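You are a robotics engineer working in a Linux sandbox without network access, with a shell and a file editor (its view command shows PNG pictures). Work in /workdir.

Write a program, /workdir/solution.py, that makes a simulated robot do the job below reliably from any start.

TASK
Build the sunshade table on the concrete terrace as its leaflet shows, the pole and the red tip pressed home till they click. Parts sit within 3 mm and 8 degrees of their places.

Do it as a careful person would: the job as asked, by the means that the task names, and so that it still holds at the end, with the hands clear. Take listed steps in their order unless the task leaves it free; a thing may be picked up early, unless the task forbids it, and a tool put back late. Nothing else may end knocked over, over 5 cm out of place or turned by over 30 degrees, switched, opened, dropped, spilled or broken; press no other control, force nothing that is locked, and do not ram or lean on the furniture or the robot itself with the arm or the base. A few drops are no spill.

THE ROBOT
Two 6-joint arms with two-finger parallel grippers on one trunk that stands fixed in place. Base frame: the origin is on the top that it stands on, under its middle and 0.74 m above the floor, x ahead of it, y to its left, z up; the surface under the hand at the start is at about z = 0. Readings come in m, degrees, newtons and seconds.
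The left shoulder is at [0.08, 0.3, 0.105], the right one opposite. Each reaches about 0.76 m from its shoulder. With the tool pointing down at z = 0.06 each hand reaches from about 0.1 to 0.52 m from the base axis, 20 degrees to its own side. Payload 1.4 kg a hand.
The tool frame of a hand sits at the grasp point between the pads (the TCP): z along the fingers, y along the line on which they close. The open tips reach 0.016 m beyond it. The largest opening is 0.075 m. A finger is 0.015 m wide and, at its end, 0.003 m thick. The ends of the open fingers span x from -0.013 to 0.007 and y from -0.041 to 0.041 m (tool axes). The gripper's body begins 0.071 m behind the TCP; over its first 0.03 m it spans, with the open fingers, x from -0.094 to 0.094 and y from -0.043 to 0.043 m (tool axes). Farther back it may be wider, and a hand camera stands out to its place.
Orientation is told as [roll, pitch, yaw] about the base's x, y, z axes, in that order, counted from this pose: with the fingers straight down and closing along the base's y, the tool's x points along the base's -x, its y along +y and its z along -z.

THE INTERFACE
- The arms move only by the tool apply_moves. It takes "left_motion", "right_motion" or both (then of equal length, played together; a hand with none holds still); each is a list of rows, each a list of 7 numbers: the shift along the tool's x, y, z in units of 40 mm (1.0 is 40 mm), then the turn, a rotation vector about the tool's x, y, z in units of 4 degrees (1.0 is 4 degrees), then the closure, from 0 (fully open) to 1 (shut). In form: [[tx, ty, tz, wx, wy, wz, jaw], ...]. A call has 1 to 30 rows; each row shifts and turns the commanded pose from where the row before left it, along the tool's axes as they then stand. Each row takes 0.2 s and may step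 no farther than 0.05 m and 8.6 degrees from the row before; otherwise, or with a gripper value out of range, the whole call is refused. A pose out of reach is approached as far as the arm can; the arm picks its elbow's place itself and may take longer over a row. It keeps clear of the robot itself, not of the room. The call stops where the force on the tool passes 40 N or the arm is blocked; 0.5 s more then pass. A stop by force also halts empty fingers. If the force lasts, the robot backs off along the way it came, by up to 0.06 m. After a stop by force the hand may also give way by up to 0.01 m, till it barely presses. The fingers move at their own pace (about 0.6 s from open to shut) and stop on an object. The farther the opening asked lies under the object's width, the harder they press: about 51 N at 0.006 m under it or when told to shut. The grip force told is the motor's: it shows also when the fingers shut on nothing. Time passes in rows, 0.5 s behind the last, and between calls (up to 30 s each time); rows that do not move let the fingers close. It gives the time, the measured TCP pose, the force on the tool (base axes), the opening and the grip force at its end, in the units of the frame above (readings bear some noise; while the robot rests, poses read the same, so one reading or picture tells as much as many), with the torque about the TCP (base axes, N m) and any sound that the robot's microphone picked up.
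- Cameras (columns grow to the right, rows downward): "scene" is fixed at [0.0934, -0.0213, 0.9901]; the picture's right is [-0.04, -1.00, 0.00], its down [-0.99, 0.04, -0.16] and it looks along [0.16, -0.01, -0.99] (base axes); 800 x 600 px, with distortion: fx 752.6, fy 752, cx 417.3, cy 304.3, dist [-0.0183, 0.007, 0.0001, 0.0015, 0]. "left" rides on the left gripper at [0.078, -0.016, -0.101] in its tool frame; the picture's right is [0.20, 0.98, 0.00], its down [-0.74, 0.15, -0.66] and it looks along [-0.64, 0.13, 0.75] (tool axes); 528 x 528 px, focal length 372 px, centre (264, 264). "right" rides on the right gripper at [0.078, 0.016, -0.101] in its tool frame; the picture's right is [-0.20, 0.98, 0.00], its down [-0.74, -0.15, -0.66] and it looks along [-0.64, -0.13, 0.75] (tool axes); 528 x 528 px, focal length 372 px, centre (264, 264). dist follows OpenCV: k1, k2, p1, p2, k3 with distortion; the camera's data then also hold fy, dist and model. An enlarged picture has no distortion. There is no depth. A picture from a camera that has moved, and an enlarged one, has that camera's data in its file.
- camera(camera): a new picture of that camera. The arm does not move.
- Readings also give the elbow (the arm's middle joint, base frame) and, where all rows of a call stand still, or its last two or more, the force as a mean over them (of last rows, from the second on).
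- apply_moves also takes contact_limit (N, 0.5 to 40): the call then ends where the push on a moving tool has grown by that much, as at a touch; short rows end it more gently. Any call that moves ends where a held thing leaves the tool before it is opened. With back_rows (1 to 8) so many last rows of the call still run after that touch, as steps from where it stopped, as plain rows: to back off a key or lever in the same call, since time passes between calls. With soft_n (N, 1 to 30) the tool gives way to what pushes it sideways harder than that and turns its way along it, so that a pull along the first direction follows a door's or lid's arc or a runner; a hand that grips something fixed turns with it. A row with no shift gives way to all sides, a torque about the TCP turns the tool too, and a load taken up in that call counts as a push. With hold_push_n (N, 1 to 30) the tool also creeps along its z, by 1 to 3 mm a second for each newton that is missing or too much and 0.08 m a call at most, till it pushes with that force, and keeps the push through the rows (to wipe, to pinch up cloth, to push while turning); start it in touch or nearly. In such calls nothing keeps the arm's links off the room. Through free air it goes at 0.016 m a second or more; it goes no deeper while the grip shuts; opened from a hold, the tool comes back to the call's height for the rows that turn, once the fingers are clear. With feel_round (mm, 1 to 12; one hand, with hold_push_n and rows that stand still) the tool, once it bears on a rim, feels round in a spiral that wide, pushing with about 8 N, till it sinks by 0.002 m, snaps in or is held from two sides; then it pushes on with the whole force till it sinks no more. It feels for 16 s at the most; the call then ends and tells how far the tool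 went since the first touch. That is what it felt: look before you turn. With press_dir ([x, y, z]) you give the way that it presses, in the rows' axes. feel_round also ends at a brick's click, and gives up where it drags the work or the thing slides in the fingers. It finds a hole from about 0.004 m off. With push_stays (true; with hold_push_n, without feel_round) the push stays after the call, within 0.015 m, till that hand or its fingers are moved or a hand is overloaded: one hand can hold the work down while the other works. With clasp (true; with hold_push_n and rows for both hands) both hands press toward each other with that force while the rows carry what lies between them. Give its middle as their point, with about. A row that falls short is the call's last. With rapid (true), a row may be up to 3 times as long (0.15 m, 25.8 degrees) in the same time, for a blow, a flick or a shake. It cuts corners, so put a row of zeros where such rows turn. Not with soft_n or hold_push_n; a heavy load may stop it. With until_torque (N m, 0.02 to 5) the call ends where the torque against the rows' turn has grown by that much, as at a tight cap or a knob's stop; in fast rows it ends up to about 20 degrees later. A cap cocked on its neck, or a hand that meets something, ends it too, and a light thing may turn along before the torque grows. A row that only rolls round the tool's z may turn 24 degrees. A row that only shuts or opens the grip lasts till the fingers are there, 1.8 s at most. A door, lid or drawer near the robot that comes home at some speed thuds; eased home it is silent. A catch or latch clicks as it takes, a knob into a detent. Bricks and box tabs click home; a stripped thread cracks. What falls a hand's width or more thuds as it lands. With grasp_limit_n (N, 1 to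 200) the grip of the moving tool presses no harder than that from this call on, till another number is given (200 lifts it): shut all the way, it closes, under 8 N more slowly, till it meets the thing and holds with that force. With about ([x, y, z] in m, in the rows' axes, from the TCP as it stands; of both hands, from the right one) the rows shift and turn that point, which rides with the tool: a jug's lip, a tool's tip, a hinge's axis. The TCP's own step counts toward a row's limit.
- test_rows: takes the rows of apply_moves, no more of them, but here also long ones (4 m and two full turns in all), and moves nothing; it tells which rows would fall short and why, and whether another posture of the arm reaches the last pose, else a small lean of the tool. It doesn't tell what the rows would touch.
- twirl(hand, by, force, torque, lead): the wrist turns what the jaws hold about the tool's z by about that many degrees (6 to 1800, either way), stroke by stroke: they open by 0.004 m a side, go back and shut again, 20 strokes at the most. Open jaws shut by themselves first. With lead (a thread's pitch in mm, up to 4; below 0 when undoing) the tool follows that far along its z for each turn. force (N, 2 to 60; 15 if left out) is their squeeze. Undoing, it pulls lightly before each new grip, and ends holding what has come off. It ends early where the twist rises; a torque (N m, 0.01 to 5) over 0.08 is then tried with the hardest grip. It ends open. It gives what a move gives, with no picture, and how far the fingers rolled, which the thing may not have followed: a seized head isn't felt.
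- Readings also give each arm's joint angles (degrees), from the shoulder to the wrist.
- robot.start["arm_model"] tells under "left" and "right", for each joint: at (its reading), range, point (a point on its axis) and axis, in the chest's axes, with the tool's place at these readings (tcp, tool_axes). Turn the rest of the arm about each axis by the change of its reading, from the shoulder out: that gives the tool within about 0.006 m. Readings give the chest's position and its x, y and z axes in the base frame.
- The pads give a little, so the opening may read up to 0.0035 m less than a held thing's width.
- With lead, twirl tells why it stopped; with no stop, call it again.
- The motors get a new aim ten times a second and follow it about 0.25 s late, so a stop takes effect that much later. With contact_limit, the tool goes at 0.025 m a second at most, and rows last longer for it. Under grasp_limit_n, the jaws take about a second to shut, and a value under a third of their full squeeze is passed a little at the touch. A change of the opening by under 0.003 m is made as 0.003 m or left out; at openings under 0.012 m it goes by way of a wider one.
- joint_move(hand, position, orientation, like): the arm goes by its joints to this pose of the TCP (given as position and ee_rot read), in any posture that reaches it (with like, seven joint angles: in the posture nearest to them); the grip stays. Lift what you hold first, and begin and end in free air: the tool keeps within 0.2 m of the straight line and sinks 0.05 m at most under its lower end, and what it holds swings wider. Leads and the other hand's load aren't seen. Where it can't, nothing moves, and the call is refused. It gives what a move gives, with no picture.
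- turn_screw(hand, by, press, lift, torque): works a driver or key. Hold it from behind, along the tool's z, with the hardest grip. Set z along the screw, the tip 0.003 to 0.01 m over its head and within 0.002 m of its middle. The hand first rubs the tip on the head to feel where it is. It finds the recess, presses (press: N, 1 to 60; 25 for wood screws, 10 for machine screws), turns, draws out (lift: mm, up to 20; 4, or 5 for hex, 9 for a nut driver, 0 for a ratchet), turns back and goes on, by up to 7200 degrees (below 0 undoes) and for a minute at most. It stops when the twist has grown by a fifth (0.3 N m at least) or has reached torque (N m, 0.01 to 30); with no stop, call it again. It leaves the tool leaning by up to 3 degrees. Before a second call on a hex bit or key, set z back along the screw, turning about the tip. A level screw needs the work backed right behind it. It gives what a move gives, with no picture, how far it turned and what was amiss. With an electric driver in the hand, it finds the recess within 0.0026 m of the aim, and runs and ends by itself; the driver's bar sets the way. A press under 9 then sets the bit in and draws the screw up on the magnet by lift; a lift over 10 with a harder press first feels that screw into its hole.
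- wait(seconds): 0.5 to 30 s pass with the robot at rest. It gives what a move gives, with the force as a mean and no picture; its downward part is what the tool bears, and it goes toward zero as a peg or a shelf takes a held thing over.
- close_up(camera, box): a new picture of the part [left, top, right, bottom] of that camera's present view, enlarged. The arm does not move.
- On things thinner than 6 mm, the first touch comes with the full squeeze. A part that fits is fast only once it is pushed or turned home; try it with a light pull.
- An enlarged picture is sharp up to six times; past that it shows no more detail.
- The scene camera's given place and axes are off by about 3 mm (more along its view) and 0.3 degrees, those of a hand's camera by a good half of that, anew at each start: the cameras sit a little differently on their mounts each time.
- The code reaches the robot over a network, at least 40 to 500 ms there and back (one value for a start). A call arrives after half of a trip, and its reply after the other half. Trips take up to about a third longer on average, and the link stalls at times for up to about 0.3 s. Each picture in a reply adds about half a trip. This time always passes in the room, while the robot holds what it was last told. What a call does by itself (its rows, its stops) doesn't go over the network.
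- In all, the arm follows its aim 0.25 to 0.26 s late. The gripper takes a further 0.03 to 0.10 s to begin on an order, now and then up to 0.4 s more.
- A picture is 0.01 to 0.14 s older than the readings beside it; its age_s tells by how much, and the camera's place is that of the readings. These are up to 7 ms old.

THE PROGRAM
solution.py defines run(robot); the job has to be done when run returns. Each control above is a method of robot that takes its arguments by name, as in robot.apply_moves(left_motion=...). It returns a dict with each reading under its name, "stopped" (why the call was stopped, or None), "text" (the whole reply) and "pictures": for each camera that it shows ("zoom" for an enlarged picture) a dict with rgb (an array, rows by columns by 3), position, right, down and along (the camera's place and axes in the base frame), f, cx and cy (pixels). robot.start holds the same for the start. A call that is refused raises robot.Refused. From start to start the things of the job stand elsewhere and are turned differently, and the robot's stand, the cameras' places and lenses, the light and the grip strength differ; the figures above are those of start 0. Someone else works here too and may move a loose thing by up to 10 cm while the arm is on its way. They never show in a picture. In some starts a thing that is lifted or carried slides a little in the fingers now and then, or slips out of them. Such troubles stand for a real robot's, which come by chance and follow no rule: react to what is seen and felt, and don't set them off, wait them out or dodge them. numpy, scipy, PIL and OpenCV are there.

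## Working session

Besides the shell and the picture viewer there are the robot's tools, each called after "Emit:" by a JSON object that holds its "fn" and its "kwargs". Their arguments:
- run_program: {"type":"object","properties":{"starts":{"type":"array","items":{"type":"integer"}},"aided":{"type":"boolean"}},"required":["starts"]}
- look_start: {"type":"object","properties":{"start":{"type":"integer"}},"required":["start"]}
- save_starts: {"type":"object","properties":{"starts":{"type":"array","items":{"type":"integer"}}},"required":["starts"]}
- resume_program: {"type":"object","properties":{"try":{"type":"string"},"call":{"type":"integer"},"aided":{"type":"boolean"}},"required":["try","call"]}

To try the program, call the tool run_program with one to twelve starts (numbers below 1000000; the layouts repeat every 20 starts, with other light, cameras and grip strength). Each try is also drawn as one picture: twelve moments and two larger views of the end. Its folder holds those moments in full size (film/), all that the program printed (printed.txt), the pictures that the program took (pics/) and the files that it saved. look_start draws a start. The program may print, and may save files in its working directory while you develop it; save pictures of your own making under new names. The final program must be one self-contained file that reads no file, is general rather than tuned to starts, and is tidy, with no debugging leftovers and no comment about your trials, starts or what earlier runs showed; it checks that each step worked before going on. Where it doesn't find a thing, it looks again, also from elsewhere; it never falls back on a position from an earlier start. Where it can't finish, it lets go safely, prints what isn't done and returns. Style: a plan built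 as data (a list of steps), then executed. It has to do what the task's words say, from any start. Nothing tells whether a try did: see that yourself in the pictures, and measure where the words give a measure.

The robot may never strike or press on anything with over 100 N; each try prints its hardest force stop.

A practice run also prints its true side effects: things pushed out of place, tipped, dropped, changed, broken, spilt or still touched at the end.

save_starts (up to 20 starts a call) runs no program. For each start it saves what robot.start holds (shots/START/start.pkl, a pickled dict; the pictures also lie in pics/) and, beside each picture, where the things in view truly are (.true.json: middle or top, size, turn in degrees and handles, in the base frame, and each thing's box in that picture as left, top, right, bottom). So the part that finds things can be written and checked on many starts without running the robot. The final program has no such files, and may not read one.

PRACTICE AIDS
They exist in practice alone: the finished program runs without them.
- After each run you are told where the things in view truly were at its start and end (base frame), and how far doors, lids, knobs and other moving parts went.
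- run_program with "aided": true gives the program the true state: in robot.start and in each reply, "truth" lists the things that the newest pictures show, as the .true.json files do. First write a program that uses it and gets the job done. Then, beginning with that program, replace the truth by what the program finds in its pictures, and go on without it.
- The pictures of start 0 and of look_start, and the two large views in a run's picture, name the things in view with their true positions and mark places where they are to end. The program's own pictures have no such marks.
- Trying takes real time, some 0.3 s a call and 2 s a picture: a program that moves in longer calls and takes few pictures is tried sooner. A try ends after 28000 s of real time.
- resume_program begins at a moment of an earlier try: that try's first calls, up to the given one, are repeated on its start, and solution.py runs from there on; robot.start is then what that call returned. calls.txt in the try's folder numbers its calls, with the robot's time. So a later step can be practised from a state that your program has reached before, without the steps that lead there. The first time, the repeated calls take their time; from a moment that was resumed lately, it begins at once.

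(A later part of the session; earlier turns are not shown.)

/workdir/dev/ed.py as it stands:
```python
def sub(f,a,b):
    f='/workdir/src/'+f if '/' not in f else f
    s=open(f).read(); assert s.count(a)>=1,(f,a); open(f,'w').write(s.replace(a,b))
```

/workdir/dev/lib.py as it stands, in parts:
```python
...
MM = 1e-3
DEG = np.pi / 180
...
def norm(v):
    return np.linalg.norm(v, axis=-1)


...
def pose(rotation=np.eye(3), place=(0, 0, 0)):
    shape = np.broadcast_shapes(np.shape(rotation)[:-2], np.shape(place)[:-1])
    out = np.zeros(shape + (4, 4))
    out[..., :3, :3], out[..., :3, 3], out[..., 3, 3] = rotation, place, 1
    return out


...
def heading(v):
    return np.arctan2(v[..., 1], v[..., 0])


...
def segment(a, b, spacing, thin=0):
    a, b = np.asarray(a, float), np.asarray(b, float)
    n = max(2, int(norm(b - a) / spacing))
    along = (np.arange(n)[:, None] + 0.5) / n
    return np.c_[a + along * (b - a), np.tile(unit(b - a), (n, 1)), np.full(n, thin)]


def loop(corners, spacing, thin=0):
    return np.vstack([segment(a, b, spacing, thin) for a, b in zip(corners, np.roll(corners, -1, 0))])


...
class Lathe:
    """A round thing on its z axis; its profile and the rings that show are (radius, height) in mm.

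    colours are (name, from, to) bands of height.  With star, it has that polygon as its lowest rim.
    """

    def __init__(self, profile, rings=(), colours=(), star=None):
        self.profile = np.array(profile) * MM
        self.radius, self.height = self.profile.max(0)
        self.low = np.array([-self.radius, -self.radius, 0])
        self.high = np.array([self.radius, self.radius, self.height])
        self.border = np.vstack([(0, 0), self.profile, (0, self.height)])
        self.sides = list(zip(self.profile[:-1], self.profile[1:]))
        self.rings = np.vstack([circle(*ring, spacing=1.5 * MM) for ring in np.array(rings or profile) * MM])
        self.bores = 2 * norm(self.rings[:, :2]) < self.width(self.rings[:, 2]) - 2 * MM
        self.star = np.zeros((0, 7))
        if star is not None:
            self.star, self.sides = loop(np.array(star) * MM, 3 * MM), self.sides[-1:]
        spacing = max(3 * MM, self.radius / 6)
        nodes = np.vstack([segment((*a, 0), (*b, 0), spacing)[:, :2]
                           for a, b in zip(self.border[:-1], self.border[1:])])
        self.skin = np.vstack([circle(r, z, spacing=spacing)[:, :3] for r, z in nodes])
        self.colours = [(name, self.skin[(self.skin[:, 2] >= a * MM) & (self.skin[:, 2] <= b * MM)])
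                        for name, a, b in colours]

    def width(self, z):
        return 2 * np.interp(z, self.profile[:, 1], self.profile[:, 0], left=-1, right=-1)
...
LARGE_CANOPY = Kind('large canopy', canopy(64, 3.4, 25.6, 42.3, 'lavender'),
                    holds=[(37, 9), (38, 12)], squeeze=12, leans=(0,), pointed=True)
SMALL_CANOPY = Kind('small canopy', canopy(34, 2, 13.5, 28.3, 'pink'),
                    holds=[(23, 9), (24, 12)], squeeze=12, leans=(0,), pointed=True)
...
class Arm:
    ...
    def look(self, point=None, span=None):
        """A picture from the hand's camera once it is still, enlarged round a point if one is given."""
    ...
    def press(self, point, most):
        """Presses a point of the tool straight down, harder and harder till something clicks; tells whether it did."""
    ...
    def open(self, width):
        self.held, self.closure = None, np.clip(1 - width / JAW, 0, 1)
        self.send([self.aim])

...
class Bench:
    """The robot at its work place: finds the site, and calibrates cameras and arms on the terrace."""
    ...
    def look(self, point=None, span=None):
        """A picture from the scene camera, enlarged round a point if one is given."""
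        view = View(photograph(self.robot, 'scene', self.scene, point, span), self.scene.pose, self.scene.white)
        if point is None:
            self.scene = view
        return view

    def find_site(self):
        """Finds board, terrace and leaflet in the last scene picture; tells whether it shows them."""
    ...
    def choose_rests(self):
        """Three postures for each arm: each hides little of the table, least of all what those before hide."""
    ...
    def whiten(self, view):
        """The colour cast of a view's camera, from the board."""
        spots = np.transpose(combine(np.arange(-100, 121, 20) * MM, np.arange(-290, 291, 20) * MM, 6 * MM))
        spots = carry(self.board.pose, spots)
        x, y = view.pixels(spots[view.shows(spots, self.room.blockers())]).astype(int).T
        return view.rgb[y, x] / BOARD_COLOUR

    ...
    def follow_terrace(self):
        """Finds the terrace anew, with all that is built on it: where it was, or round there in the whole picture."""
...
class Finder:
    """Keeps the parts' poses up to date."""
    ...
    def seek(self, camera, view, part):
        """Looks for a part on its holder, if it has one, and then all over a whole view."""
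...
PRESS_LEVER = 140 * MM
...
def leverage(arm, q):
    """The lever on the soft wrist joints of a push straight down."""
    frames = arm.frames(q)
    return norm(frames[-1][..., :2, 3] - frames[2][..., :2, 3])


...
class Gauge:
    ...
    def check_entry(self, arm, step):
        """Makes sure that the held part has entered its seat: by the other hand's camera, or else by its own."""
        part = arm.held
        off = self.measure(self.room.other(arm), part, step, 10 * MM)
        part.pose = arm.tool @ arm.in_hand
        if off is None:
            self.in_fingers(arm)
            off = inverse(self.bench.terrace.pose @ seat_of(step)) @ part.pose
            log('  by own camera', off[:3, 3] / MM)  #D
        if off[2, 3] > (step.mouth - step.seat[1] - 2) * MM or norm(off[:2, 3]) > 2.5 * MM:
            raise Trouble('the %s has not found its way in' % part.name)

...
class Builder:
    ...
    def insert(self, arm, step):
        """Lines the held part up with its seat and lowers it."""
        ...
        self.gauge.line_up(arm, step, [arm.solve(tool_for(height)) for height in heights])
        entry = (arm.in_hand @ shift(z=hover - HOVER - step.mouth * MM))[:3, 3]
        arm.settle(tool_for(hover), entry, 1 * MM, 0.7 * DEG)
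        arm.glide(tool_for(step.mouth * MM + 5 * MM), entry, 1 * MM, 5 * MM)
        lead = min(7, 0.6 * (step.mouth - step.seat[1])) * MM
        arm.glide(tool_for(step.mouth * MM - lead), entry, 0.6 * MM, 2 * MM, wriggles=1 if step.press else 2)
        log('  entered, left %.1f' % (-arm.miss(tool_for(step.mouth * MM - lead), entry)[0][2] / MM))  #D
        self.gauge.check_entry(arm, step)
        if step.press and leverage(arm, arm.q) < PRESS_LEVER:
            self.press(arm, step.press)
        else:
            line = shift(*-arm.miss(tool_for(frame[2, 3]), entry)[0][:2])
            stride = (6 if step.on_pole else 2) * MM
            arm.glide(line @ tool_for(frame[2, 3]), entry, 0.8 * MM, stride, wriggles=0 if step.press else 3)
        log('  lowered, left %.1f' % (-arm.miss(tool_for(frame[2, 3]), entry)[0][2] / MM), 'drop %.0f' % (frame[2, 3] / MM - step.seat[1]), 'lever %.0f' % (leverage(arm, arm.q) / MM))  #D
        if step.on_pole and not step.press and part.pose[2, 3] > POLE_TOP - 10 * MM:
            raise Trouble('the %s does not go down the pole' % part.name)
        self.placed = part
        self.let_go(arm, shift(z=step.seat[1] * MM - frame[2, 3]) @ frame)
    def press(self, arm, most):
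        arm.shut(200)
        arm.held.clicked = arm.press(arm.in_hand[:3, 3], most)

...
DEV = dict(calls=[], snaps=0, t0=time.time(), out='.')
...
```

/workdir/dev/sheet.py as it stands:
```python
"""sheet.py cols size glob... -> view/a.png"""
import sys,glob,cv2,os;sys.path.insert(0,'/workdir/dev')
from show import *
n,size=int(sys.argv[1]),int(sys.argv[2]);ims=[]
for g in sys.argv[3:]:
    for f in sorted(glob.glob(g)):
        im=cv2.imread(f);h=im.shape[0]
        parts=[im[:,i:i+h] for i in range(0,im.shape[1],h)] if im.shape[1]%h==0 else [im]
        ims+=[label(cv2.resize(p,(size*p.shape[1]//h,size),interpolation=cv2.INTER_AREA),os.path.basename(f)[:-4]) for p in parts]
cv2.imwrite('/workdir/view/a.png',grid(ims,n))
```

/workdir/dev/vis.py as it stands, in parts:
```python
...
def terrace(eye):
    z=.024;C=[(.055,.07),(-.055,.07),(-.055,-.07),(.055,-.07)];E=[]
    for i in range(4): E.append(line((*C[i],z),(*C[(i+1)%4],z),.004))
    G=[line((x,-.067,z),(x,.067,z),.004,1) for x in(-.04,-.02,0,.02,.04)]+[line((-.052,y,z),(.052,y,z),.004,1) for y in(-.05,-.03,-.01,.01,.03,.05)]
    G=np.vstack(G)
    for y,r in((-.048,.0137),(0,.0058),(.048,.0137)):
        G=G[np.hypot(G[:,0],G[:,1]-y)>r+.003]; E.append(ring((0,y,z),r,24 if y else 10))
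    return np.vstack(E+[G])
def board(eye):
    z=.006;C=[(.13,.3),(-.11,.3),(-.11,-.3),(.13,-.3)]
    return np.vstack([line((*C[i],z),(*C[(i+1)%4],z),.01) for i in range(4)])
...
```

View /workdir/view/a.png

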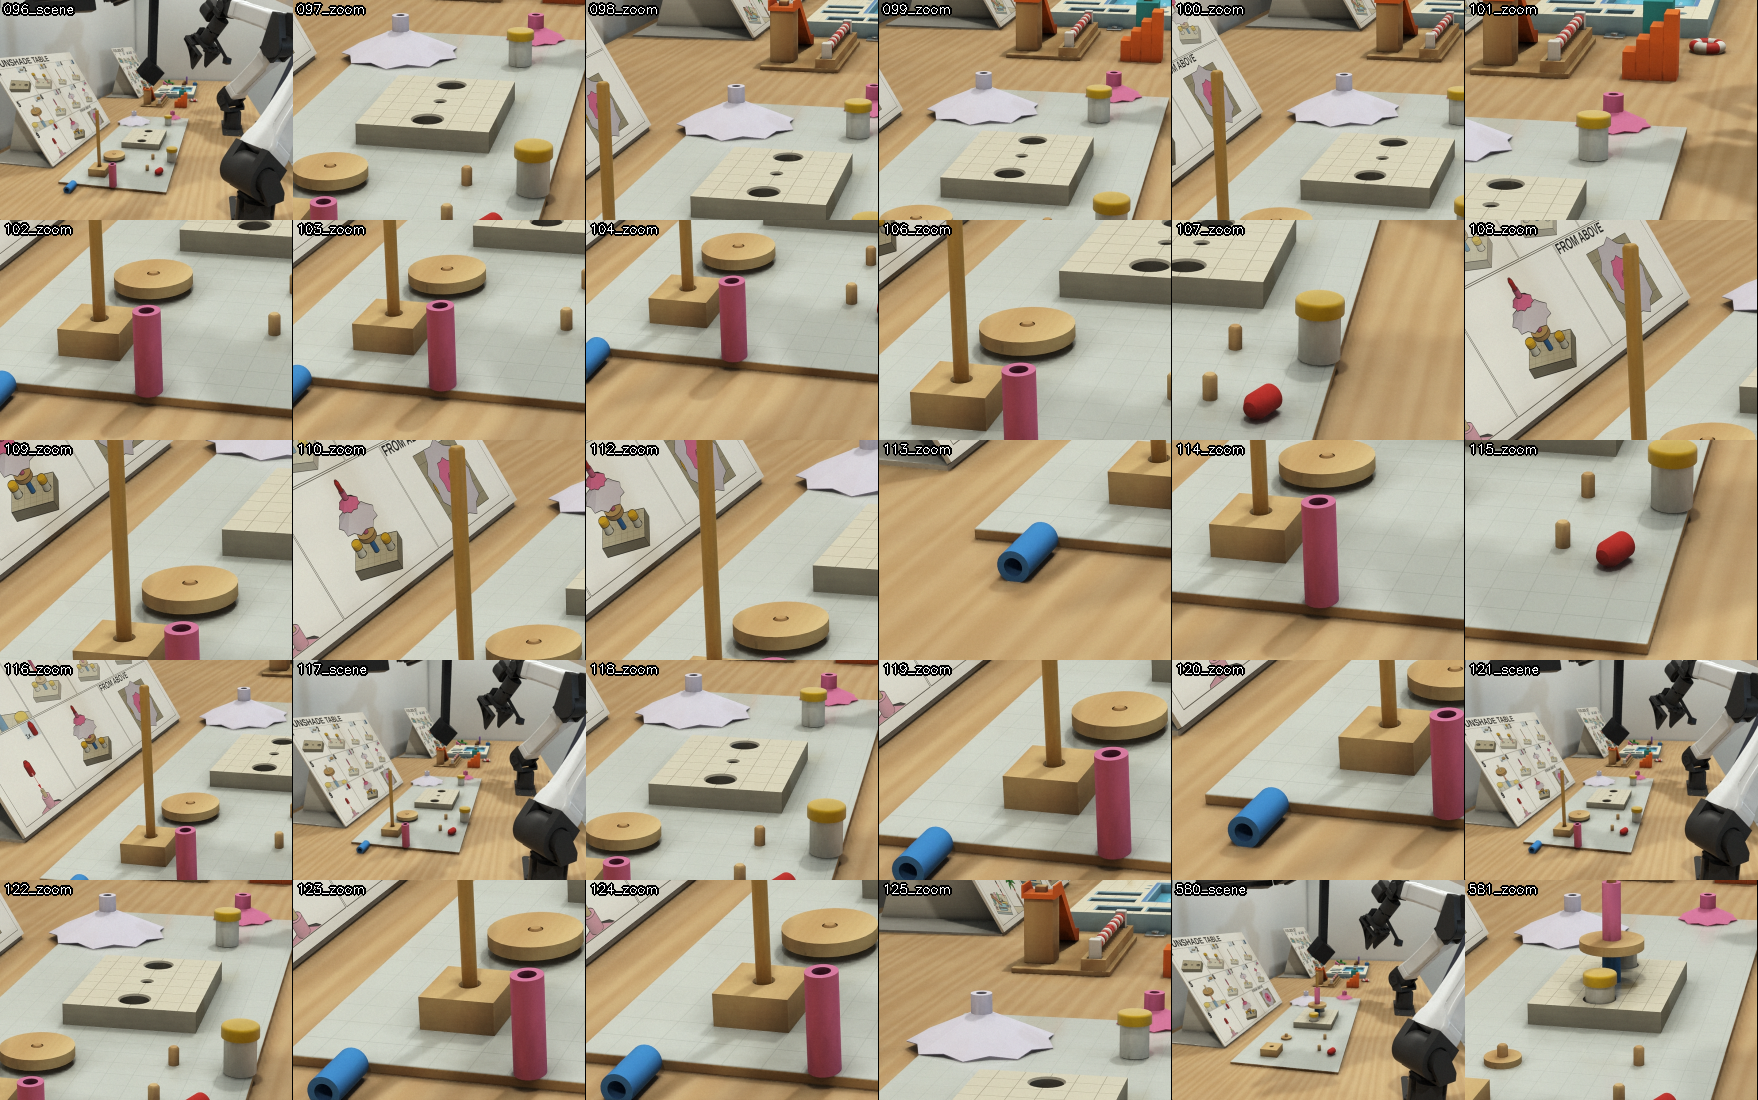

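```bash
cd /workdir && cat > dev/t48.py <<'EOF'
import sys,json,pickle;sys.path.insert(0,'dev')
from lib import *
import lib
DEV['out']='view'
P='runs/033_start92/pics/'
def load(n):
    j=json.load(open(P+n+'.json'));j['rgb']=cv2.imread(P+n+'.png')[...,::-1].copy();return j
class R:
    start=pickle.load(open('shots/12/start.pkl','rb'))
R.start['pictures']['scene']=load('000_scene')
b=Bench(R);b.find_site();b.choose_rests()
for a in b.arms: a.q=b.rests[a][0]
seq=iter(['007_scene','008_zoom','096_scene','097_zoom','098_zoom','099_zoom','100_zoom'])
lib.photograph=lambda *a:load(next(seq))
b.look();print(b.find_site());b.scene.white=np.median(b.whiten(b.scene),0);b.follow_terrace();b.board.pose=b.terrace.pose
f=Finder(b);v=b.look();b.follow_terrace()
p=[p for p in b.room.parts if p.kind is LARGE_CANOPY][0]
ex=f.examine
def ex2(*a,**k):
    m=ex(*a,**k);print('merit %.2f'%m,p.pose[:3,3]/MM,p.pose[:2,2]/DEG,'turn %.1f'%(heading(p.pose[:,0])/DEG%40));return m
f.examine=ex2
try: f.seek(b,v,p)
except StopIteration: pass
print(b.terrace.pose[:3,3])
EOF
rm -rf view/snap; python3 dev/t48.py; python3 dev/sheet.py 3 420 'view/snap/*find*'
```

```text
True
[0] terrace [ 0.  -0.1 -0. ] -0.0 deg 0.98 489
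[0] terrace [ 0.  0. -0.] 0.0 deg 0.98 489
[0]   propped 0.72 for 0.67 tilt 0.8 level 8
[0]   support large canopy 0.67 0.82 169
merit 0.67 [ 412.7 -271.6    9.2] [-1.2  0.3] turn 18.1
[0]   propped -0.07 for -0.06 tilt 21.2 level 1
[0]   support large canopy 0.19 0.35 86
merit 0.00 [ 363.5 -208.8    7.9] [-2.9 -7.1] turn 19.2
[0]   propped -0.05 for -0.06 tilt 16.6 level 0
[0]   support large canopy 0.18 0.67 143
merit 0.00 [ 407.6 -206.4    6.5] [-6.7 -0.6] turn 4.6
[ 0.3 -0.1 -0. ]
```

```bash
cd /workdir && P=runs/033_start85/pics; ls $P | grep png | sort -n | awk -F_ '$1>760' | tr '\n' ' ' | sed 's/.png//g'
```

```text
764_zoom 766_zoom 767_zoom 794_zoom 795_zoom 803_zoom 805_zoom 808_zoom 809_zoom 813_scene 814_zoom 815_zoom 818_zoom 819_zoom 820_scene 821_zoom 824_zoom 838_zoom 844_zoom 845_zoom 846_scene 847_zoom 848_zoom 854_zoom 868_zoom 869_zoom 871_zoom 894_scene 895_zoom 896_zoom 900_zoom 913_zoom 917_zoom 920_zoom 921_zoom 951_zoom 952_zoom 964_zoom 969_zoom 971_zoom 972_zoom 998_zoom 999_zoom 1009_zoom 1037_zoom 1038_zoom 1039_scene 1040_zoom 1041_zoom 1044_zoom 1063_zoom 1065_zoom 1086_scene 1087_zoom 1088_zoom 1091_zoom 1092_zoom 1104_zoom 1105_zoom 1113_zoom 1114_zoom 1117_zoom 1150_zoom 1151_zoom 1171_zoom 1172_zoom 1173_zoom 1174_zoom 
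```

View /workdir/runs/033_start85/film.png

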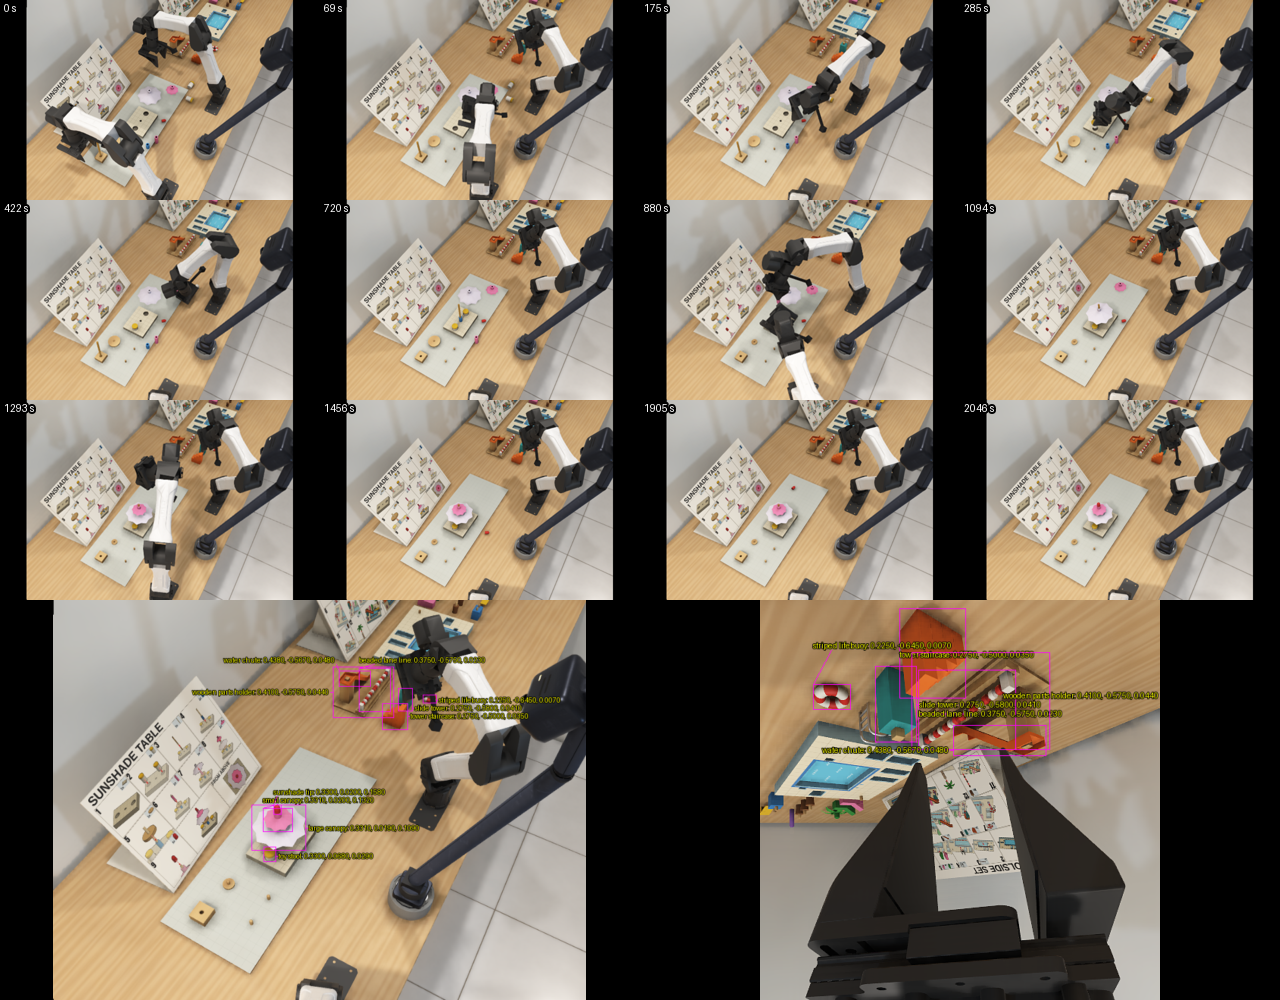

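```bash
cd /workdir && P=runs/033_start85/pics; ls $P | grep png | sort -n | awk -F_ '$1>690 && $1<765' | tr '\n' ' ' | sed 's/.png//g'; python3 dev/sheet.py 7 250 $(for n in 764 767 795 803 805 809 815 824 838 845 854 869 871 900 913 917 921 952 964 969 972 999 1009 1038 1044 1063 1065 1105; do echo $P/${n}_zoom.png; done)
```

```text
720_zoom 721_zoom 730_zoom 735_zoom 736_zoom 737_scene 738_zoom 742_zoom 758_zoom 759_zoom 764_zoom 
```

View /workdir/view/a.png

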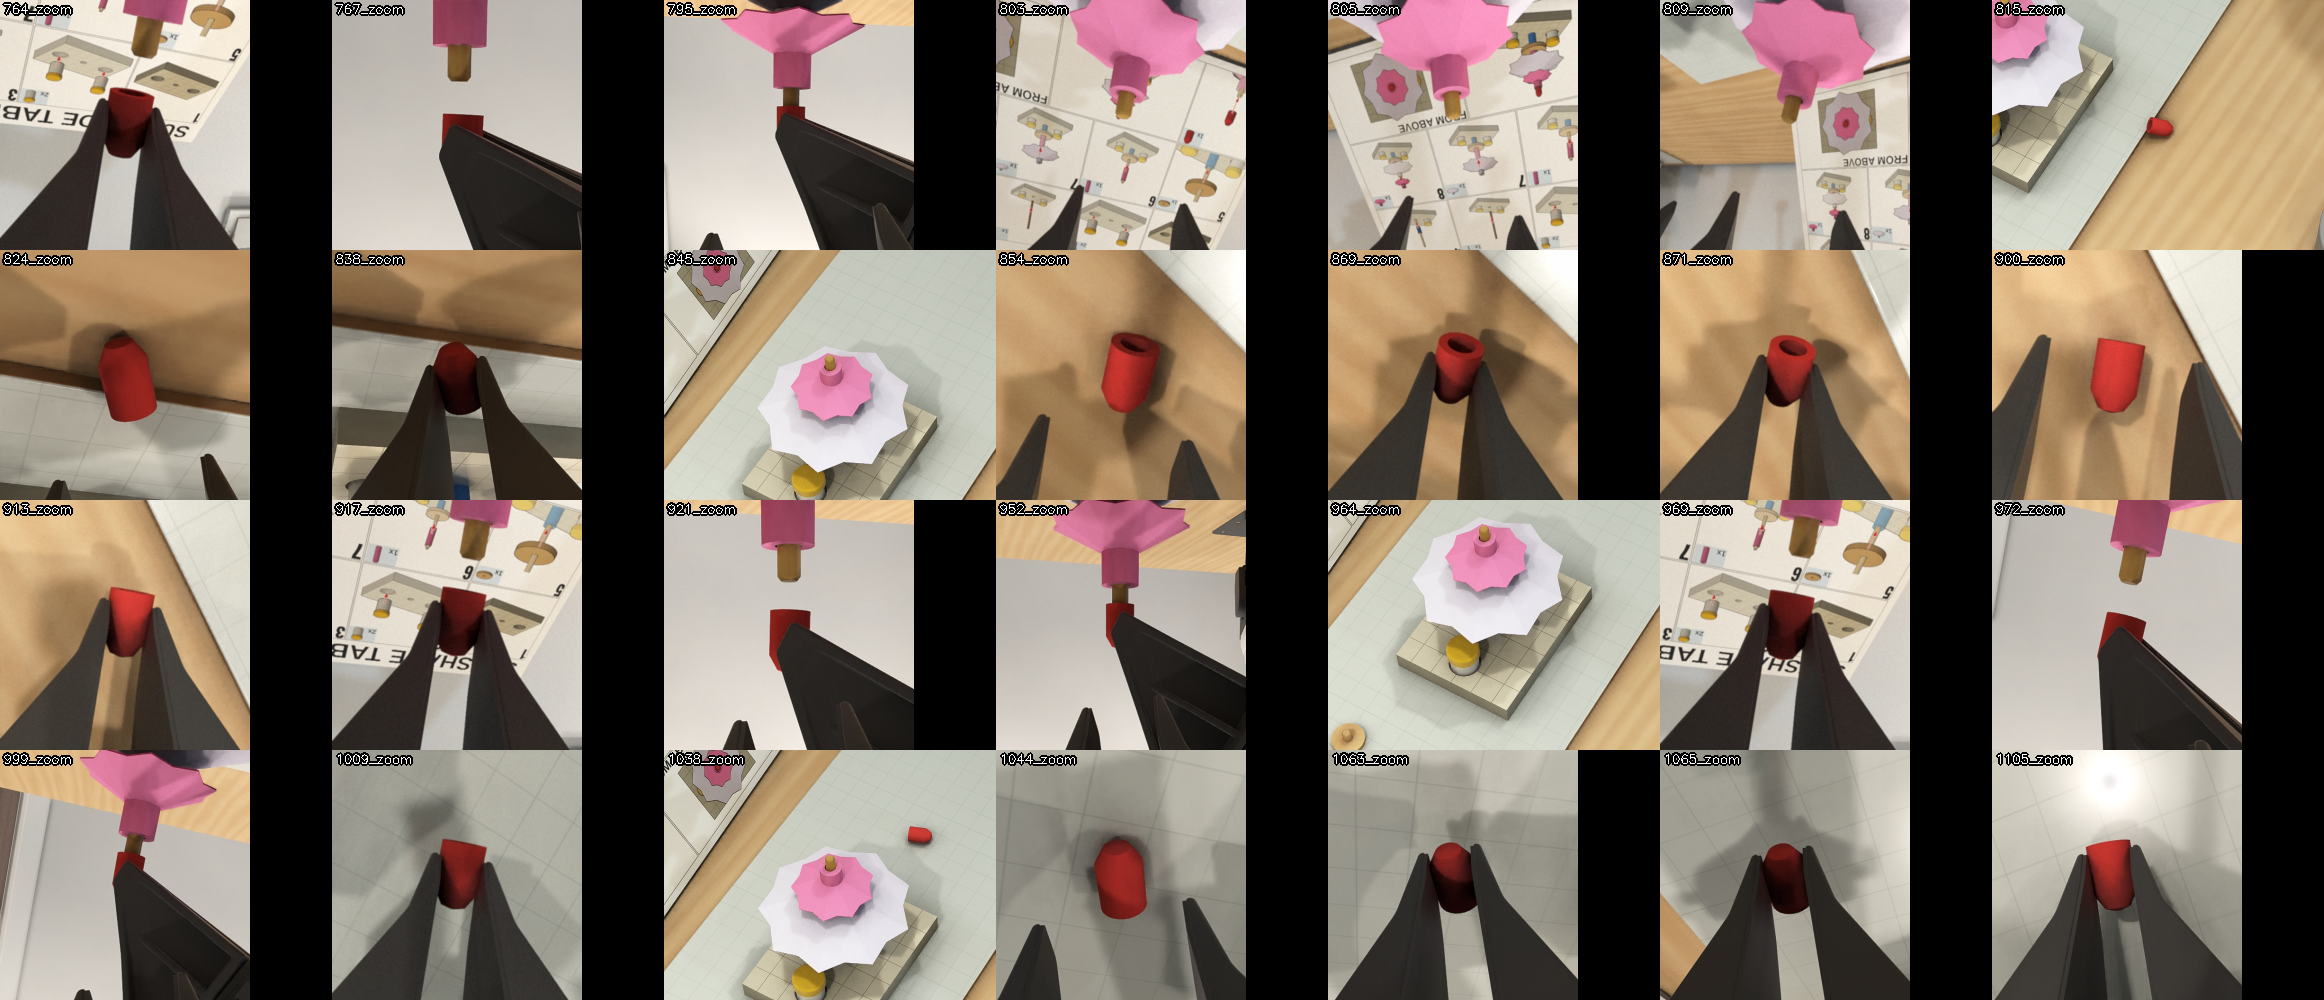

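```bash
cd /workdir && for d in runs/031_* runs/027_* runs/032_*; do [ -f $d/log.txt ] && awk -v d=$d '/===== red tip/{f=1} f&&/entered|measured|lowered|TROUBLE|lever|wriggled|snap/{sub(/^\[[0-9]+ [0-9]+s\] */,"");printf "%s | ", substr($0,1,48)} END{print " <" d}' $d/log.txt; done | sed 's/  */ /g; s/tilt[^|]*|/|/g; s/TEXT[^|]*snap[^|]*/SNAP /g' | cut -c1-420
```

```text
entered, left 2.3 | measured [-0.3 0.3 6.6] | SNAP | lowered, left -0.7 drop 0 lever 116 | <runs/031_start58
entered, left 0.8 | measured [-0.3 0.2 5.4] | SNAP | lowered, left -0.5 drop 0 lever 42 | <runs/031_start59
wriggled from 5.7 to [-2.8 -1.2 -6.1] | entered, left 5.9 | measured [-0.5 1.2 10. ] | TROUBLE the red tip has not found its way in | TEXT ['heard: thud', 'stopped in row 15 (right h | TROUBLE the right arm was stopped: stopped in ro | entered, left 3.0 | measured [-0.1 -0.6 6.6] | SNAP | lowered, left -0.5 drop 0 lever 110 | <runs/031_start72
entered, left -0.3 | measured [ 0.4 -0.6 5.3] | SNAP | lowered, left -1.7 drop 0 lever 125 | <runs/031_start73
entered, left 2.2 | measured [-0.2 -0.1 7. ] | SNAP | lowered, left -1.1 drop 0 lever 113 | <runs/031_start74
entered, left 1.0 | measured [-0.3 0. 4.9] | SNAP | lowered, left -0.1 drop 0 lever 50 | <runs/031_start75
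entered, left 0.9 | measured [-0. -0.1 5.8] | SNAP | lowered, left -0.5 drop 0 lever 112 | <runs/031_start76
wriggled from 3.1 to [-0.5 0.6 -3.1] | entered, left 0.7 | measured [0.6 0. 4.8] | SNAP | lowered, left -0.3 drop 0 lever 107 | <runs/031_start77
entered, left 1.0 | measured [-0.8 -0.3 5.4] | SNAP | lowered, left -0.5 drop 0 lever 59 | <runs/031_start78
entered, left 0.7 | measured [-0.3 -0.2 6.5] | SNAP | lowered, left -2.4 drop 0 lever 129 | <runs/031_start79
entered, left 0.7 | measured [0. 0. 5.] | SNAP | lowered, left -0.5 drop 0 lever 110 | <runs/031_start80
entered, left 1.2 | measured [-1.1 0.2 5.4] | SNAP | lowered, left -0.4 drop 0 lever 46 | <runs/031_start81
 <runs/032_start0
entered, left 1.6 | measured [ 0. -0.4 5.3] | SNAP | lowered, left -0.5 drop 0 lever 43 | <runs/032_start1
TROUBLE let go on purpose | wriggled from 3.4 to [-1. -0.1 -3.3] | entered, left 2.7 | measured [0.1 0.2 7. ] | SNAP | lowered, left -0.5 drop 0 lever 46 | <runs/032_start10
TROUBLE let go on purpose | TROUBLE the red tip is no longer where it was | entered, left -0.6 | measured [0.1 0.1 5.3] | SNAP | lowered, left -2.1 drop 0 lever 130 | <runs/032_start12
TEXT ['stopped in row 12 (left hand): the held t | TROUBLE the left arm was stopped: stopped in row | entered, left 1.0 | measured [-0.3 0.6 5.3] | SNAP | lowered, left -0.4 drop 0 lever 47 | <runs/032_start15
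 <runs/032_start17
TROUBLE let go on purpose | wriggled from 3.9 to [-8.4 -1.3 -0.8] | entered, left 0.8 | measured [-1.7 8.4 5.1] | TROUBLE the red tip has not found its way in | entered, left 2.9 | measured [-0.5 -1. 7.2] | SNAP | lowered, left -1.3 drop 0 lever 130 | <runs/032_start19
 <runs/032_start2
 <runs/032_start3
TROUBLE let go on purpose | TROUBLE no grasp reaches the red tip | TROUBLE no grasp reaches the red tip | TROUBLE no grasp reaches the red tip | TROUBLE no grasp reaches the red tip | TROUBLE no grasp reaches the red tip | TROUBLE no grasp reaches the red tip | TROUBLE no grasp reaches the red tip | <runs/032_start5
 <runs/032_start6
 <runs/032_start7
```

```bash
cd /workdir && python3 - <<'EOF'
import os,json
L=[l.split() for l in open('runs/033_start85/calls.txt')]
pics=sorted(int(f.split('_')[0]) for f in os.listdir('runs/033_start85/pics') if f.endswith('.png') and not f.startswith('000'))
cams=[l for l in L if l[3] in('camera','close_up')]
print(len(pics),len(cams))
m={int(c[0]):p for c,p in zip(cams,pics)}
inv={p:c for c,p in m.items()}
for a,b in((767,805),(921,964),(1117,1172)):
    print(' '.join('%s%s'%(l[1],'[%d]'%m[int(l[0])] if int(l[0]) in m else '') for l in L[inv[a]-1:inv[b]]));print()
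EOF
ls runs/033_start85/film; cat runs/033_start85/printed.txt
```

```text
216 216
1309.1[767] 1311.0 1312.0 1313.0 1314.0 1315.0 1316.0 1317.0 1317.9 1319.0 1320.0 1320.9 1322.0 1322.9 1323.9 1324.9 1325.9 1326.9 1327.9 1328.9 1329.8 1330.8 1331.8 1332.8 1333.7 1335.3 1336.3 1336.6[794] 1337.0[795] 1338.4 1339.9 1340.9 1342.5 1343.5 1344.7 1351.1 1351.3[803] 1356.6 1356.9[805]

1632.8[921] 1634.3 1635.3 1636.3 1637.3 1638.3 1639.2 1640.2 1641.3 1642.2 1643.2 1644.3 1645.3 1646.2 1647.4 1648.4 1649.4 1650.4 1651.4 1652.4 1653.4 1654.3 1655.3 1656.3 1657.3 1658.4 1659.4 1661.0 1662.0 1662.4[951] 1662.8[952] 1664.6 1665.8 1666.8 1668.0 1669.0 1670.0 1671.4 1680.1 1684.1 1690.9 1692.1 1692.4[964]

1970.5[1117] 1972.3 1973.4 1974.5 1975.5 1976.5 1977.4 1978.4 1979.4 1980.4 1981.4 1982.4 1983.4 1984.4 1985.4 1986.4 1987.4 1988.5 1989.5 1990.6 1991.6 1992.5 1993.6 1994.6 1995.6 1996.5 1997.6 1998.6 1999.5 2000.5 2001.5 2003.1 2004.0 2004.4[1150] 2004.7[1151] 2006.8 2008.8 2010.5 2012.0 2013.7 2015.2 2016.7 2018.2 2019.2 2020.8 2022.1 2023.2 2024.2 2025.2 2032.0 2035.2 2042.0 2043.0 2043.2[1171] 2044.2[1172]

00_0s.png
01_69s.png
02_175s.png
03_285s.png
04_422s.png
05_720s.png
06_880s.png
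07_1094s.png
08_1293s.png
09_1456s.png
10_1905s.png
11_2046s.png
small canopy onto the pole: the small canopy is no longer where it was
red tip onto the pole: the red tip is not seen at its seat
red tip onto the pole: the right arm was stopped: stopped in row 4 (right hand): the held thing left the tool; the commanded pose is now the measured one
red tip onto the pole: the red tip has not found its way in
red tip onto the pole: the red tip has not found its way in
The sunshade table is built.
```

```bash
cd /workdir && for s in 0 2 3 6 17 10 12 5; do echo "start $s: $(grep -n DROP runs/032_start$s/log.txt | sed 's/^[0-9]*://; s/ [0-9]*s\]/]/; s/DROP//' | tr '\n' ';')"; ls runs/032_start$s/state | grep attempt | sed 's/_attempt.pkl//' | tr '\n' ' '; echo; done; cat dev/endview.py; python3 dev/endview.py runs/032_start0:pole runs/032_start2:short runs/032_start6:pole runs/032_start3:large runs/032_start17:large runs/032_start5:tip
```

```text
start 0: [178]  stool [ 41.9 -48.6  89.9];[285]  bamboo pole [ 61.9 119.3  46. ];
0076 0151 0183 0265 0290 0356 0430 0494 0562 0625 0689 
start 2: [243]  bamboo pole [12.   3.4 69.9];[465]  short blue sleeve [ 70.6 157.5 106.3];
0083 0149 0177 0222 0248 0442 0470 0481 0494 0508 0520 0533 0547 
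start 3: [485]  long pink sleeve [ 25.   87.  109.5];[598]  large canopy [ 65.1 -22.  180. ];
0064 0151 0238 0299 0391 0462 0490 0574 0603 0660 0716 0770 0824 0884 0943 
start 6: [161]  stool [ -20.2 -137.5   34.9];[248]  bamboo pole [26.6 49.1 72.4];
0076 0141 0166 0226 0253 0285 0304 0324 0343 0366 0385 
start 17: [492]  short blue sleeve [-29.4  74.5  98.8];[799]  large canopy [ 81.6 -27.3 154.6];
0069 0197 0329 0398 0465 0497 0632 0705 0777 0804 0874 0944 1008 1073 1135 1201 
start 10: [181]  stool [  81.7 -201.4   51.8];[402]  short blue sleeve [148.2 209.2  68.8];[532]  round table top [ 29.5  25.2 177.9];[754]  large canopy [ 93.3 -36.2 151.7];[1061]  red tip [-117.6  -76.7   71.6];
0079 0151 0161 0186 0298 0374 0407 0504 0537 0643 0734 0759 0816 0925 0991 1066 
start 12: [410]  round table top [ 51.5  40.7 149.1];[600]  large canopy [ 63.2 -20.7 187.2];[929]  red tip [ -0.7  26.9 162. ];
0063 0137 0204 0272 0386 0415 0479 0577 0605 0651 0697 0793 0857 0934 1025 
start 5: [95]  stool [ -63.2 -282.3   89.7];[668]  large canopy [105.1 -44.2 126.6];[764]  small canopy [   2.6 -206.5   67.5];[903]  red tip [-76.7 -70.8 101.8];
0065 0100 0219 0342 0418 0505 0576 0645 0673 0741 0769 0836 
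"""endview.py RUN:NAME ...: crops of the last pictures round a thing's true place"""
import sys,pickle,cv2,numpy as np;sys.path.insert(0,'dev')
from replay import *
tiles=[]
for arg in sys.argv[1:]:
    run,name=arg.split(':');st,calls=load('runs/'+run)
    tr=[t for c in calls for t in (c[2].get('truth') or []) if name in t['name']][-1];print(run,tr['centre'],tr.get('tilt'))
    P=np.array(tr['centre']);best=[]
    for i,(n,k,r) in list(enumerate(calls))[-160:]:
        for cam,p in r['pictures'].items():
            if n=='apply_moves': continue
            R=np.array([p['right'],p['down'],p['along']]);l=R@(P-p['position']);u=l[:2]/l[2]*p['f']+[p['cx'],p['cy']];s=p['f']/l[2]
            if l[2]>0 and 60<u[0]<2*p['cx']+400 and 60<u[1]:
                im=cv2.imdecode(p['rgb'],1)
                if u[0]<im.shape[1]-60 and u[1]<im.shape[0]-60: best.append((s,k.get('camera'),i,im[...,::-1],u))
    seen=set()
    for s,cam,i,im,u in sorted(best,key=lambda b:-b[0]):
        if (cam=='scene') in seen: continue
        seen.add(cam=='scene');k=380/(.17*s)
        t=cv2.warpAffine(im.copy(),np.array([[k,0,190-u[0]*k],[0,k,190-u[1]*k]]),(380,380));cv2.putText(t,'%s %d'%(run[4:],i),(3,14),0,.5,(0,255,0));tiles.append(t)
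while len(tiles)%4: tiles.append(tiles[0]*0)
cv2.imwrite('view/a.png',np.vstack([np.hstack(tiles[i:i+4]) for i in range(0,len(tiles),4)]))Traceback (most recent call last):
  File "/workdir/dev/endview.py", line 6, in <module>
    run,name=arg.split(':');st,calls=load('runs/'+run)
                                     ~~~~^^^^^^^^^^^^^
  File "/workdir/dev/replay.py", line 4, in load
    f=open(run+'/rec.pkl','rb');st=pickle.load(f);calls=[]
FileNotFoundError: [Errno 2] No such file or directory: 'runs/runs/032_start0/rec.pkl'
```

```bash
cd /workdir && python3 dev/endview.py 032_start0:pole 032_start2:short 032_start6:pole 032_start3:large 032_start17:large 032_start5:tip
```

```text
032_start0 [0.321, 0.128, 0.036] 68
032_start2 [0.349, 0.128, 0.034] 0
032_start6 [0.265, 0.17, 0.023] 90
032_start3 [0.395, -0.011, 0.053] 28
032_start17 [0.36, -0.082, 0.037] 10
032_start5 [0.266, -0.031, 0.013] 90
```

View /workdir/view/a.png

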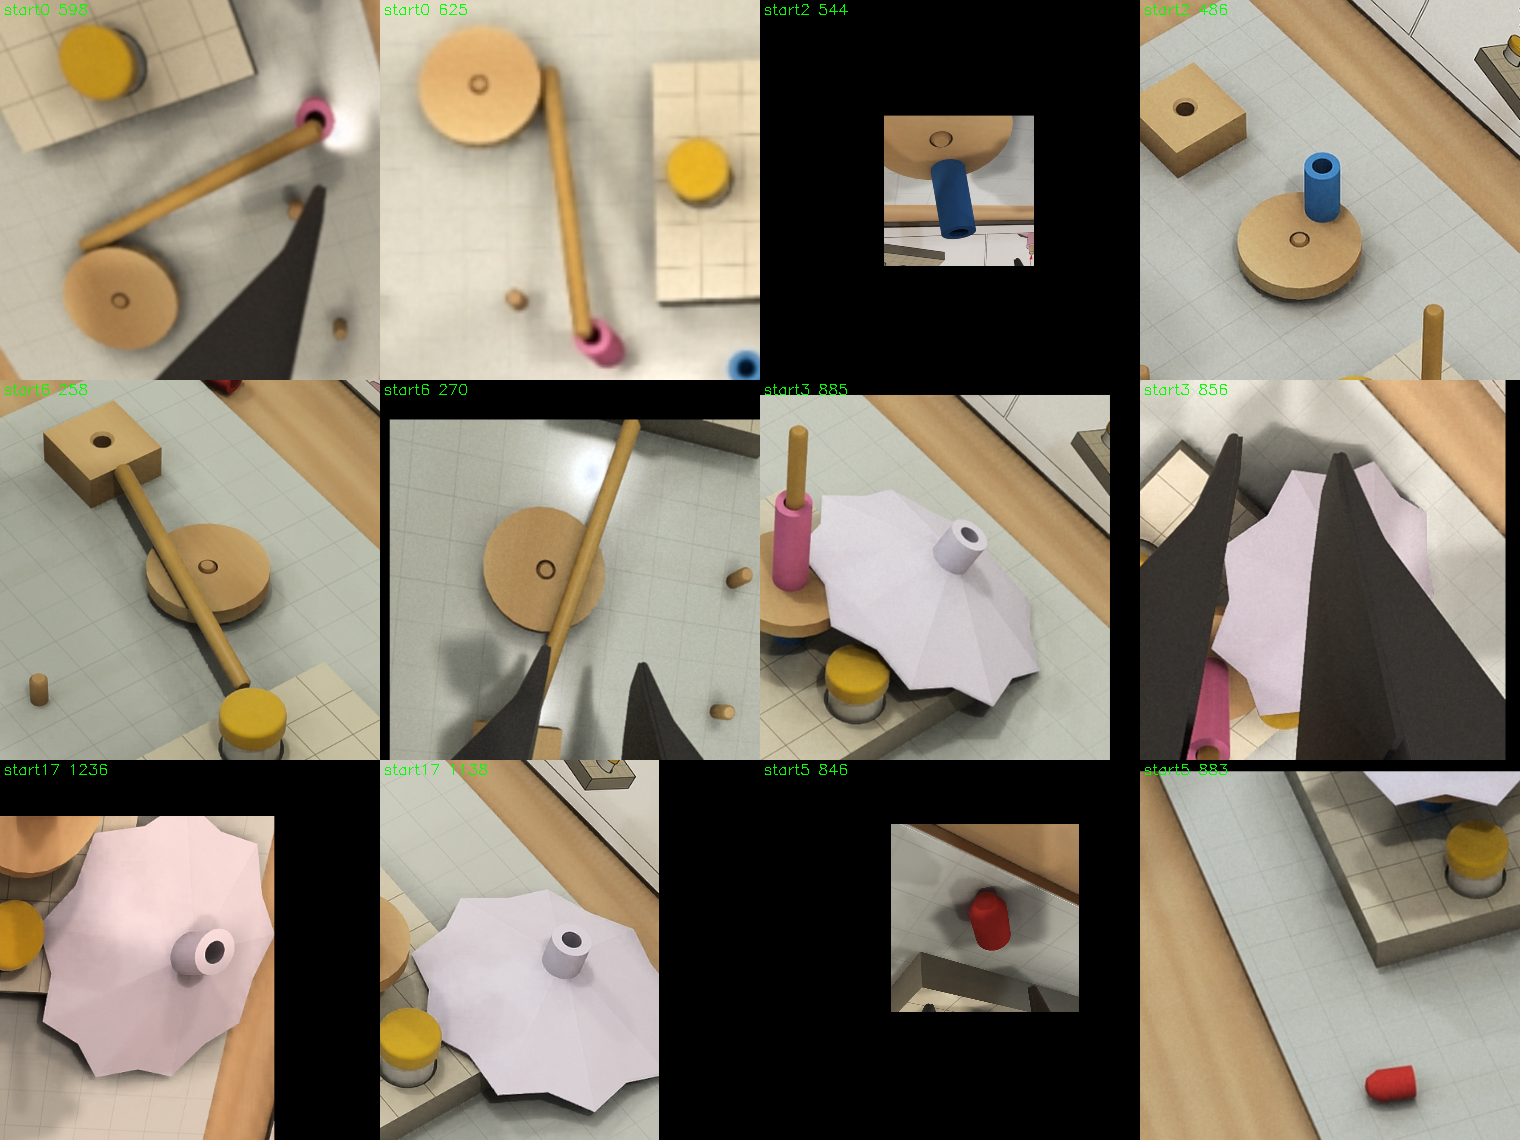

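```bash
cd /workdir && python3 - <<'EOF'
import sys;sys.path.insert(0,'dev')
from ed import sub
sub('src/20_shapes.py','''        self.star = np.zeros((0, 7))
        if star is not None:
            self.star, self.sides = loop(np.array(star) * MM, 3 * MM), self.sides[-1:]
        spacing = max(3 * MM, self.radius / 6)
        nodes = np.vstack([segment((*a, 0), (*b, 0), spacing)[:, :2]
                           for a, b in zip(self.border[:-1], self.border[1:])])
''','''        spacing = max(3 * MM, self.radius / 6)
        nodes = np.vstack([segment((*a, 0), (*b, 0), spacing)[:, :2]
                           for a, b in zip(self.border[:-1], self.border[1:])])
        self.star = np.zeros((0, 7))
        if star is not None:
            self.star, self.sides = loop(np.array(star) * MM, 3 * MM), self.sides[-1:]
            nodes = nodes[nodes[:, 0].argmax() - 1:]
''')
sub('src/20_shapes.py','With star, it has that polygon as its lowest rim.','With star, it is open below, with that polygon as its rim.')
sub('src/80_build.py','''        if step.press and leverage(arm, arm.q) < PRESS_LEVER:
            self.press(arm, step.press)
''','''        strength = min(1, PRESS_LEVER / leverage(arm, arm.q))
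        if step.press and (step.on_pole or strength == 1):
            self.press(arm, strength * step.press)
''')
sub('src/75_sight.py','(step.mouth - step.seat[1] - 2) * MM','(step.mouth - step.seat[1] - 1.5) * MM')
EOF
python3 build.py lib; python3 - <<'EOF'
import sys;sys.path.insert(0,'/workdir/dev')
from lib import *
for k in LARGE_CANOPY,SMALL_CANOPY:
    s=k.shape.skin;print(len(s),np.unique(np.round(np.c_[norm(s[:,:2]),s[:,2]]/MM,1),axis=0).tolist())
EOF
rm -rf view/snap; SNAP=1 LOSE=large python3 dev/t33.py runs/032_start3:0603 runs/032_start17:0804 runs/032_start10:0759 runs/032_start12:0605 2>&1 | cut -c1-200
```

```text
lib 2302 lines
210 [[2.2, 42.3], [6.7, 42.3], [9.0, 29.8], [9.0, 38.1], [14.8, 22.8], [26.5, 17.2], [38.2, 11.5], [49.8, 5.9], [57.8, 2.4], [58.7, 0.5], [61.9, 1.2]]
221 [[2.2, 28.3], [6.7, 28.3], [9.0, 17.2], [9.0, 24.6], [11.5, 12.0], [16.7, 9.1], [21.8, 6.1], [27.0, 3.2], [30.7, 1.4], [31.2, 0.5], [32.9, 0.8]]
== runs/032_start3 603
[606] terrace [-0.  0.  0.] 0.0 deg 0.81 339
[606]   propped 0.39 for -0.81 tilt 27.3 level 2
[606]   support large canopy 0.19 0.85 138
[606]   propped 0.14 for 0.09 tilt 16.4 level 0
[606]   support large canopy 0.09 0.40 224
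[606]   MISSING large canopy
5 s
== runs/032_start17 804
[808] terrace [-0.  0.  0.] 0.0 deg 0.86 340
[808]   propped 0.50 for -0.17 tilt 9.7 level 0
[808]   support large canopy 0.65 1.00 175
[808]   propped 0.12 for 0.09 tilt 26.5 level 0
[808]   support large canopy 0.09 0.46 223
[808]   MISSING large canopy
[808]   MISSING small canopy
5 s
== runs/032_start10 759
[761] terrace [-0. -0.  0.] 0.0 deg 0.91 379
[761]   propped 0.47 for 0.12 tilt 11.9 level 2
[761]   support large canopy 0.37 0.88 166
[761]   MISSING large canopy
4 s
== runs/032_start12 605
[607] terrace [-0.  0.  0.] 0.0 deg 0.84 383
[607]   propped 0.32 for -0.70 tilt 26.4 level 0
[607]   support large canopy 0.29 0.75 159
[607]   MISSING large canopy
3 s
```

```bash
cd /workdir && for f in dev/t1[0-9].py dev/t2*.py dev/t3*.py dev/t4[0-6].py; do echo "$f: $(head -1 $f | cut -c1-110) [$(grep -c shots $f)]"; done | grep -v "import sys" ; grep -l shots dev/*.py; cat dev/t44.py; ls shots | wc -l
```

```text
dev/t11.py: exec(open('dev/t10.py').read().split("if __name__")[0].replace('[0-4]','[0-5]')) [1]
dev/t12.py: exec(open('dev/t10.py').read().split("if __name__")[0].replace('[0-4]','[0-5]')) [1]
dev/t2.py: import cv2,numpy as np,json [0]
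dev/t29.py: """in_fingers on snapshots against the true tilt""" [1]
dev/t30.py: """own-view registration on line_up snapshots""" [1]
dev/t32.py: """line_up on snapshots, with the recorded views, against the truth""" [1]
dev/t33.py: """survey on snapshots: close-ups are the recorded ones that cover the point, else cut from the whole picture" [1]
dev/t36.py: """measure on snapshots against the truth""" [1]
dev/t40.py: """openings: hand jump and canopy turn at each release""" [0]
dev/t41.py: """in_fingers on the picture of the failed pole grip""" [0]
dev/t42.py: import glob,re,sys,numpy as np,collections [0]
dev/t43.py: """the failed table top: grip, line-up and entry check from its own pictures""" [0]
dev/t44.py: """finding the leaning table top""" [0]
dev/t45.py: """last-resort put-down with odd grasps; the table top's grasp""" [0]
dev/e19.py
dev/exp3.py
dev/t1.py
dev/t10.py
dev/t11.py
dev/t12.py
dev/t12b.py
dev/t15.py
dev/t17.py
dev/t18.py
dev/t19.py
dev/t29.py
dev/t30.py
dev/t32.py
dev/t33.py
dev/t36.py
dev/t48.py
"""finding the leaning table top"""
import sys,json;sys.path.insert(0,'dev')
import lib,snapshot
from lib import *
DEV['out']='view'
def pic(k):
    f='runs/027_start69/pics/'+k
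    p=json.load(open(f+'.json'));p['rgb']=cv2.imread(f+'.png')[...,::-1].copy();return p
class R:
    start=pickle.load(open('runs/028_start69/rec.pkl','rb'))
    def close_up(s,**k): return {'pictures':{'zoom':pic(s.z)}}
    def camera(s,**k): return {'pictures':{'scene':pic('543_scene')}}
r=R()
b,(step,)=snapshot.restore(lib,'runs/028_start69/state/0383_attempt.pkl',r)
for a in b.room.arms: a.q=b.bench.rests[a][0]
part=b.room.parts[4];part.pose=None
v=b.bench.look()
print(b.finder.blots(v,part))
G=b.finder.guesses(v,part)
for g in G: print((inverse(b.bench.terrace.pose)@g)[:3,3]/MM)
for z in '544_zoom','545_zoom','546_zoom':
    r.z=z;DEV['calls'][:]=[0]*int(z[:3])
    print(b.finder.examine(b.bench,part,G[0]),(inverse(b.bench.terrace.pose)@part.pose)[:3,2:]*[100,1000],part.lowest()/MM)
pk=b.planner.plan([part],step);print(pk.arm.hand,pk.cost,b.planner.care)
40
```

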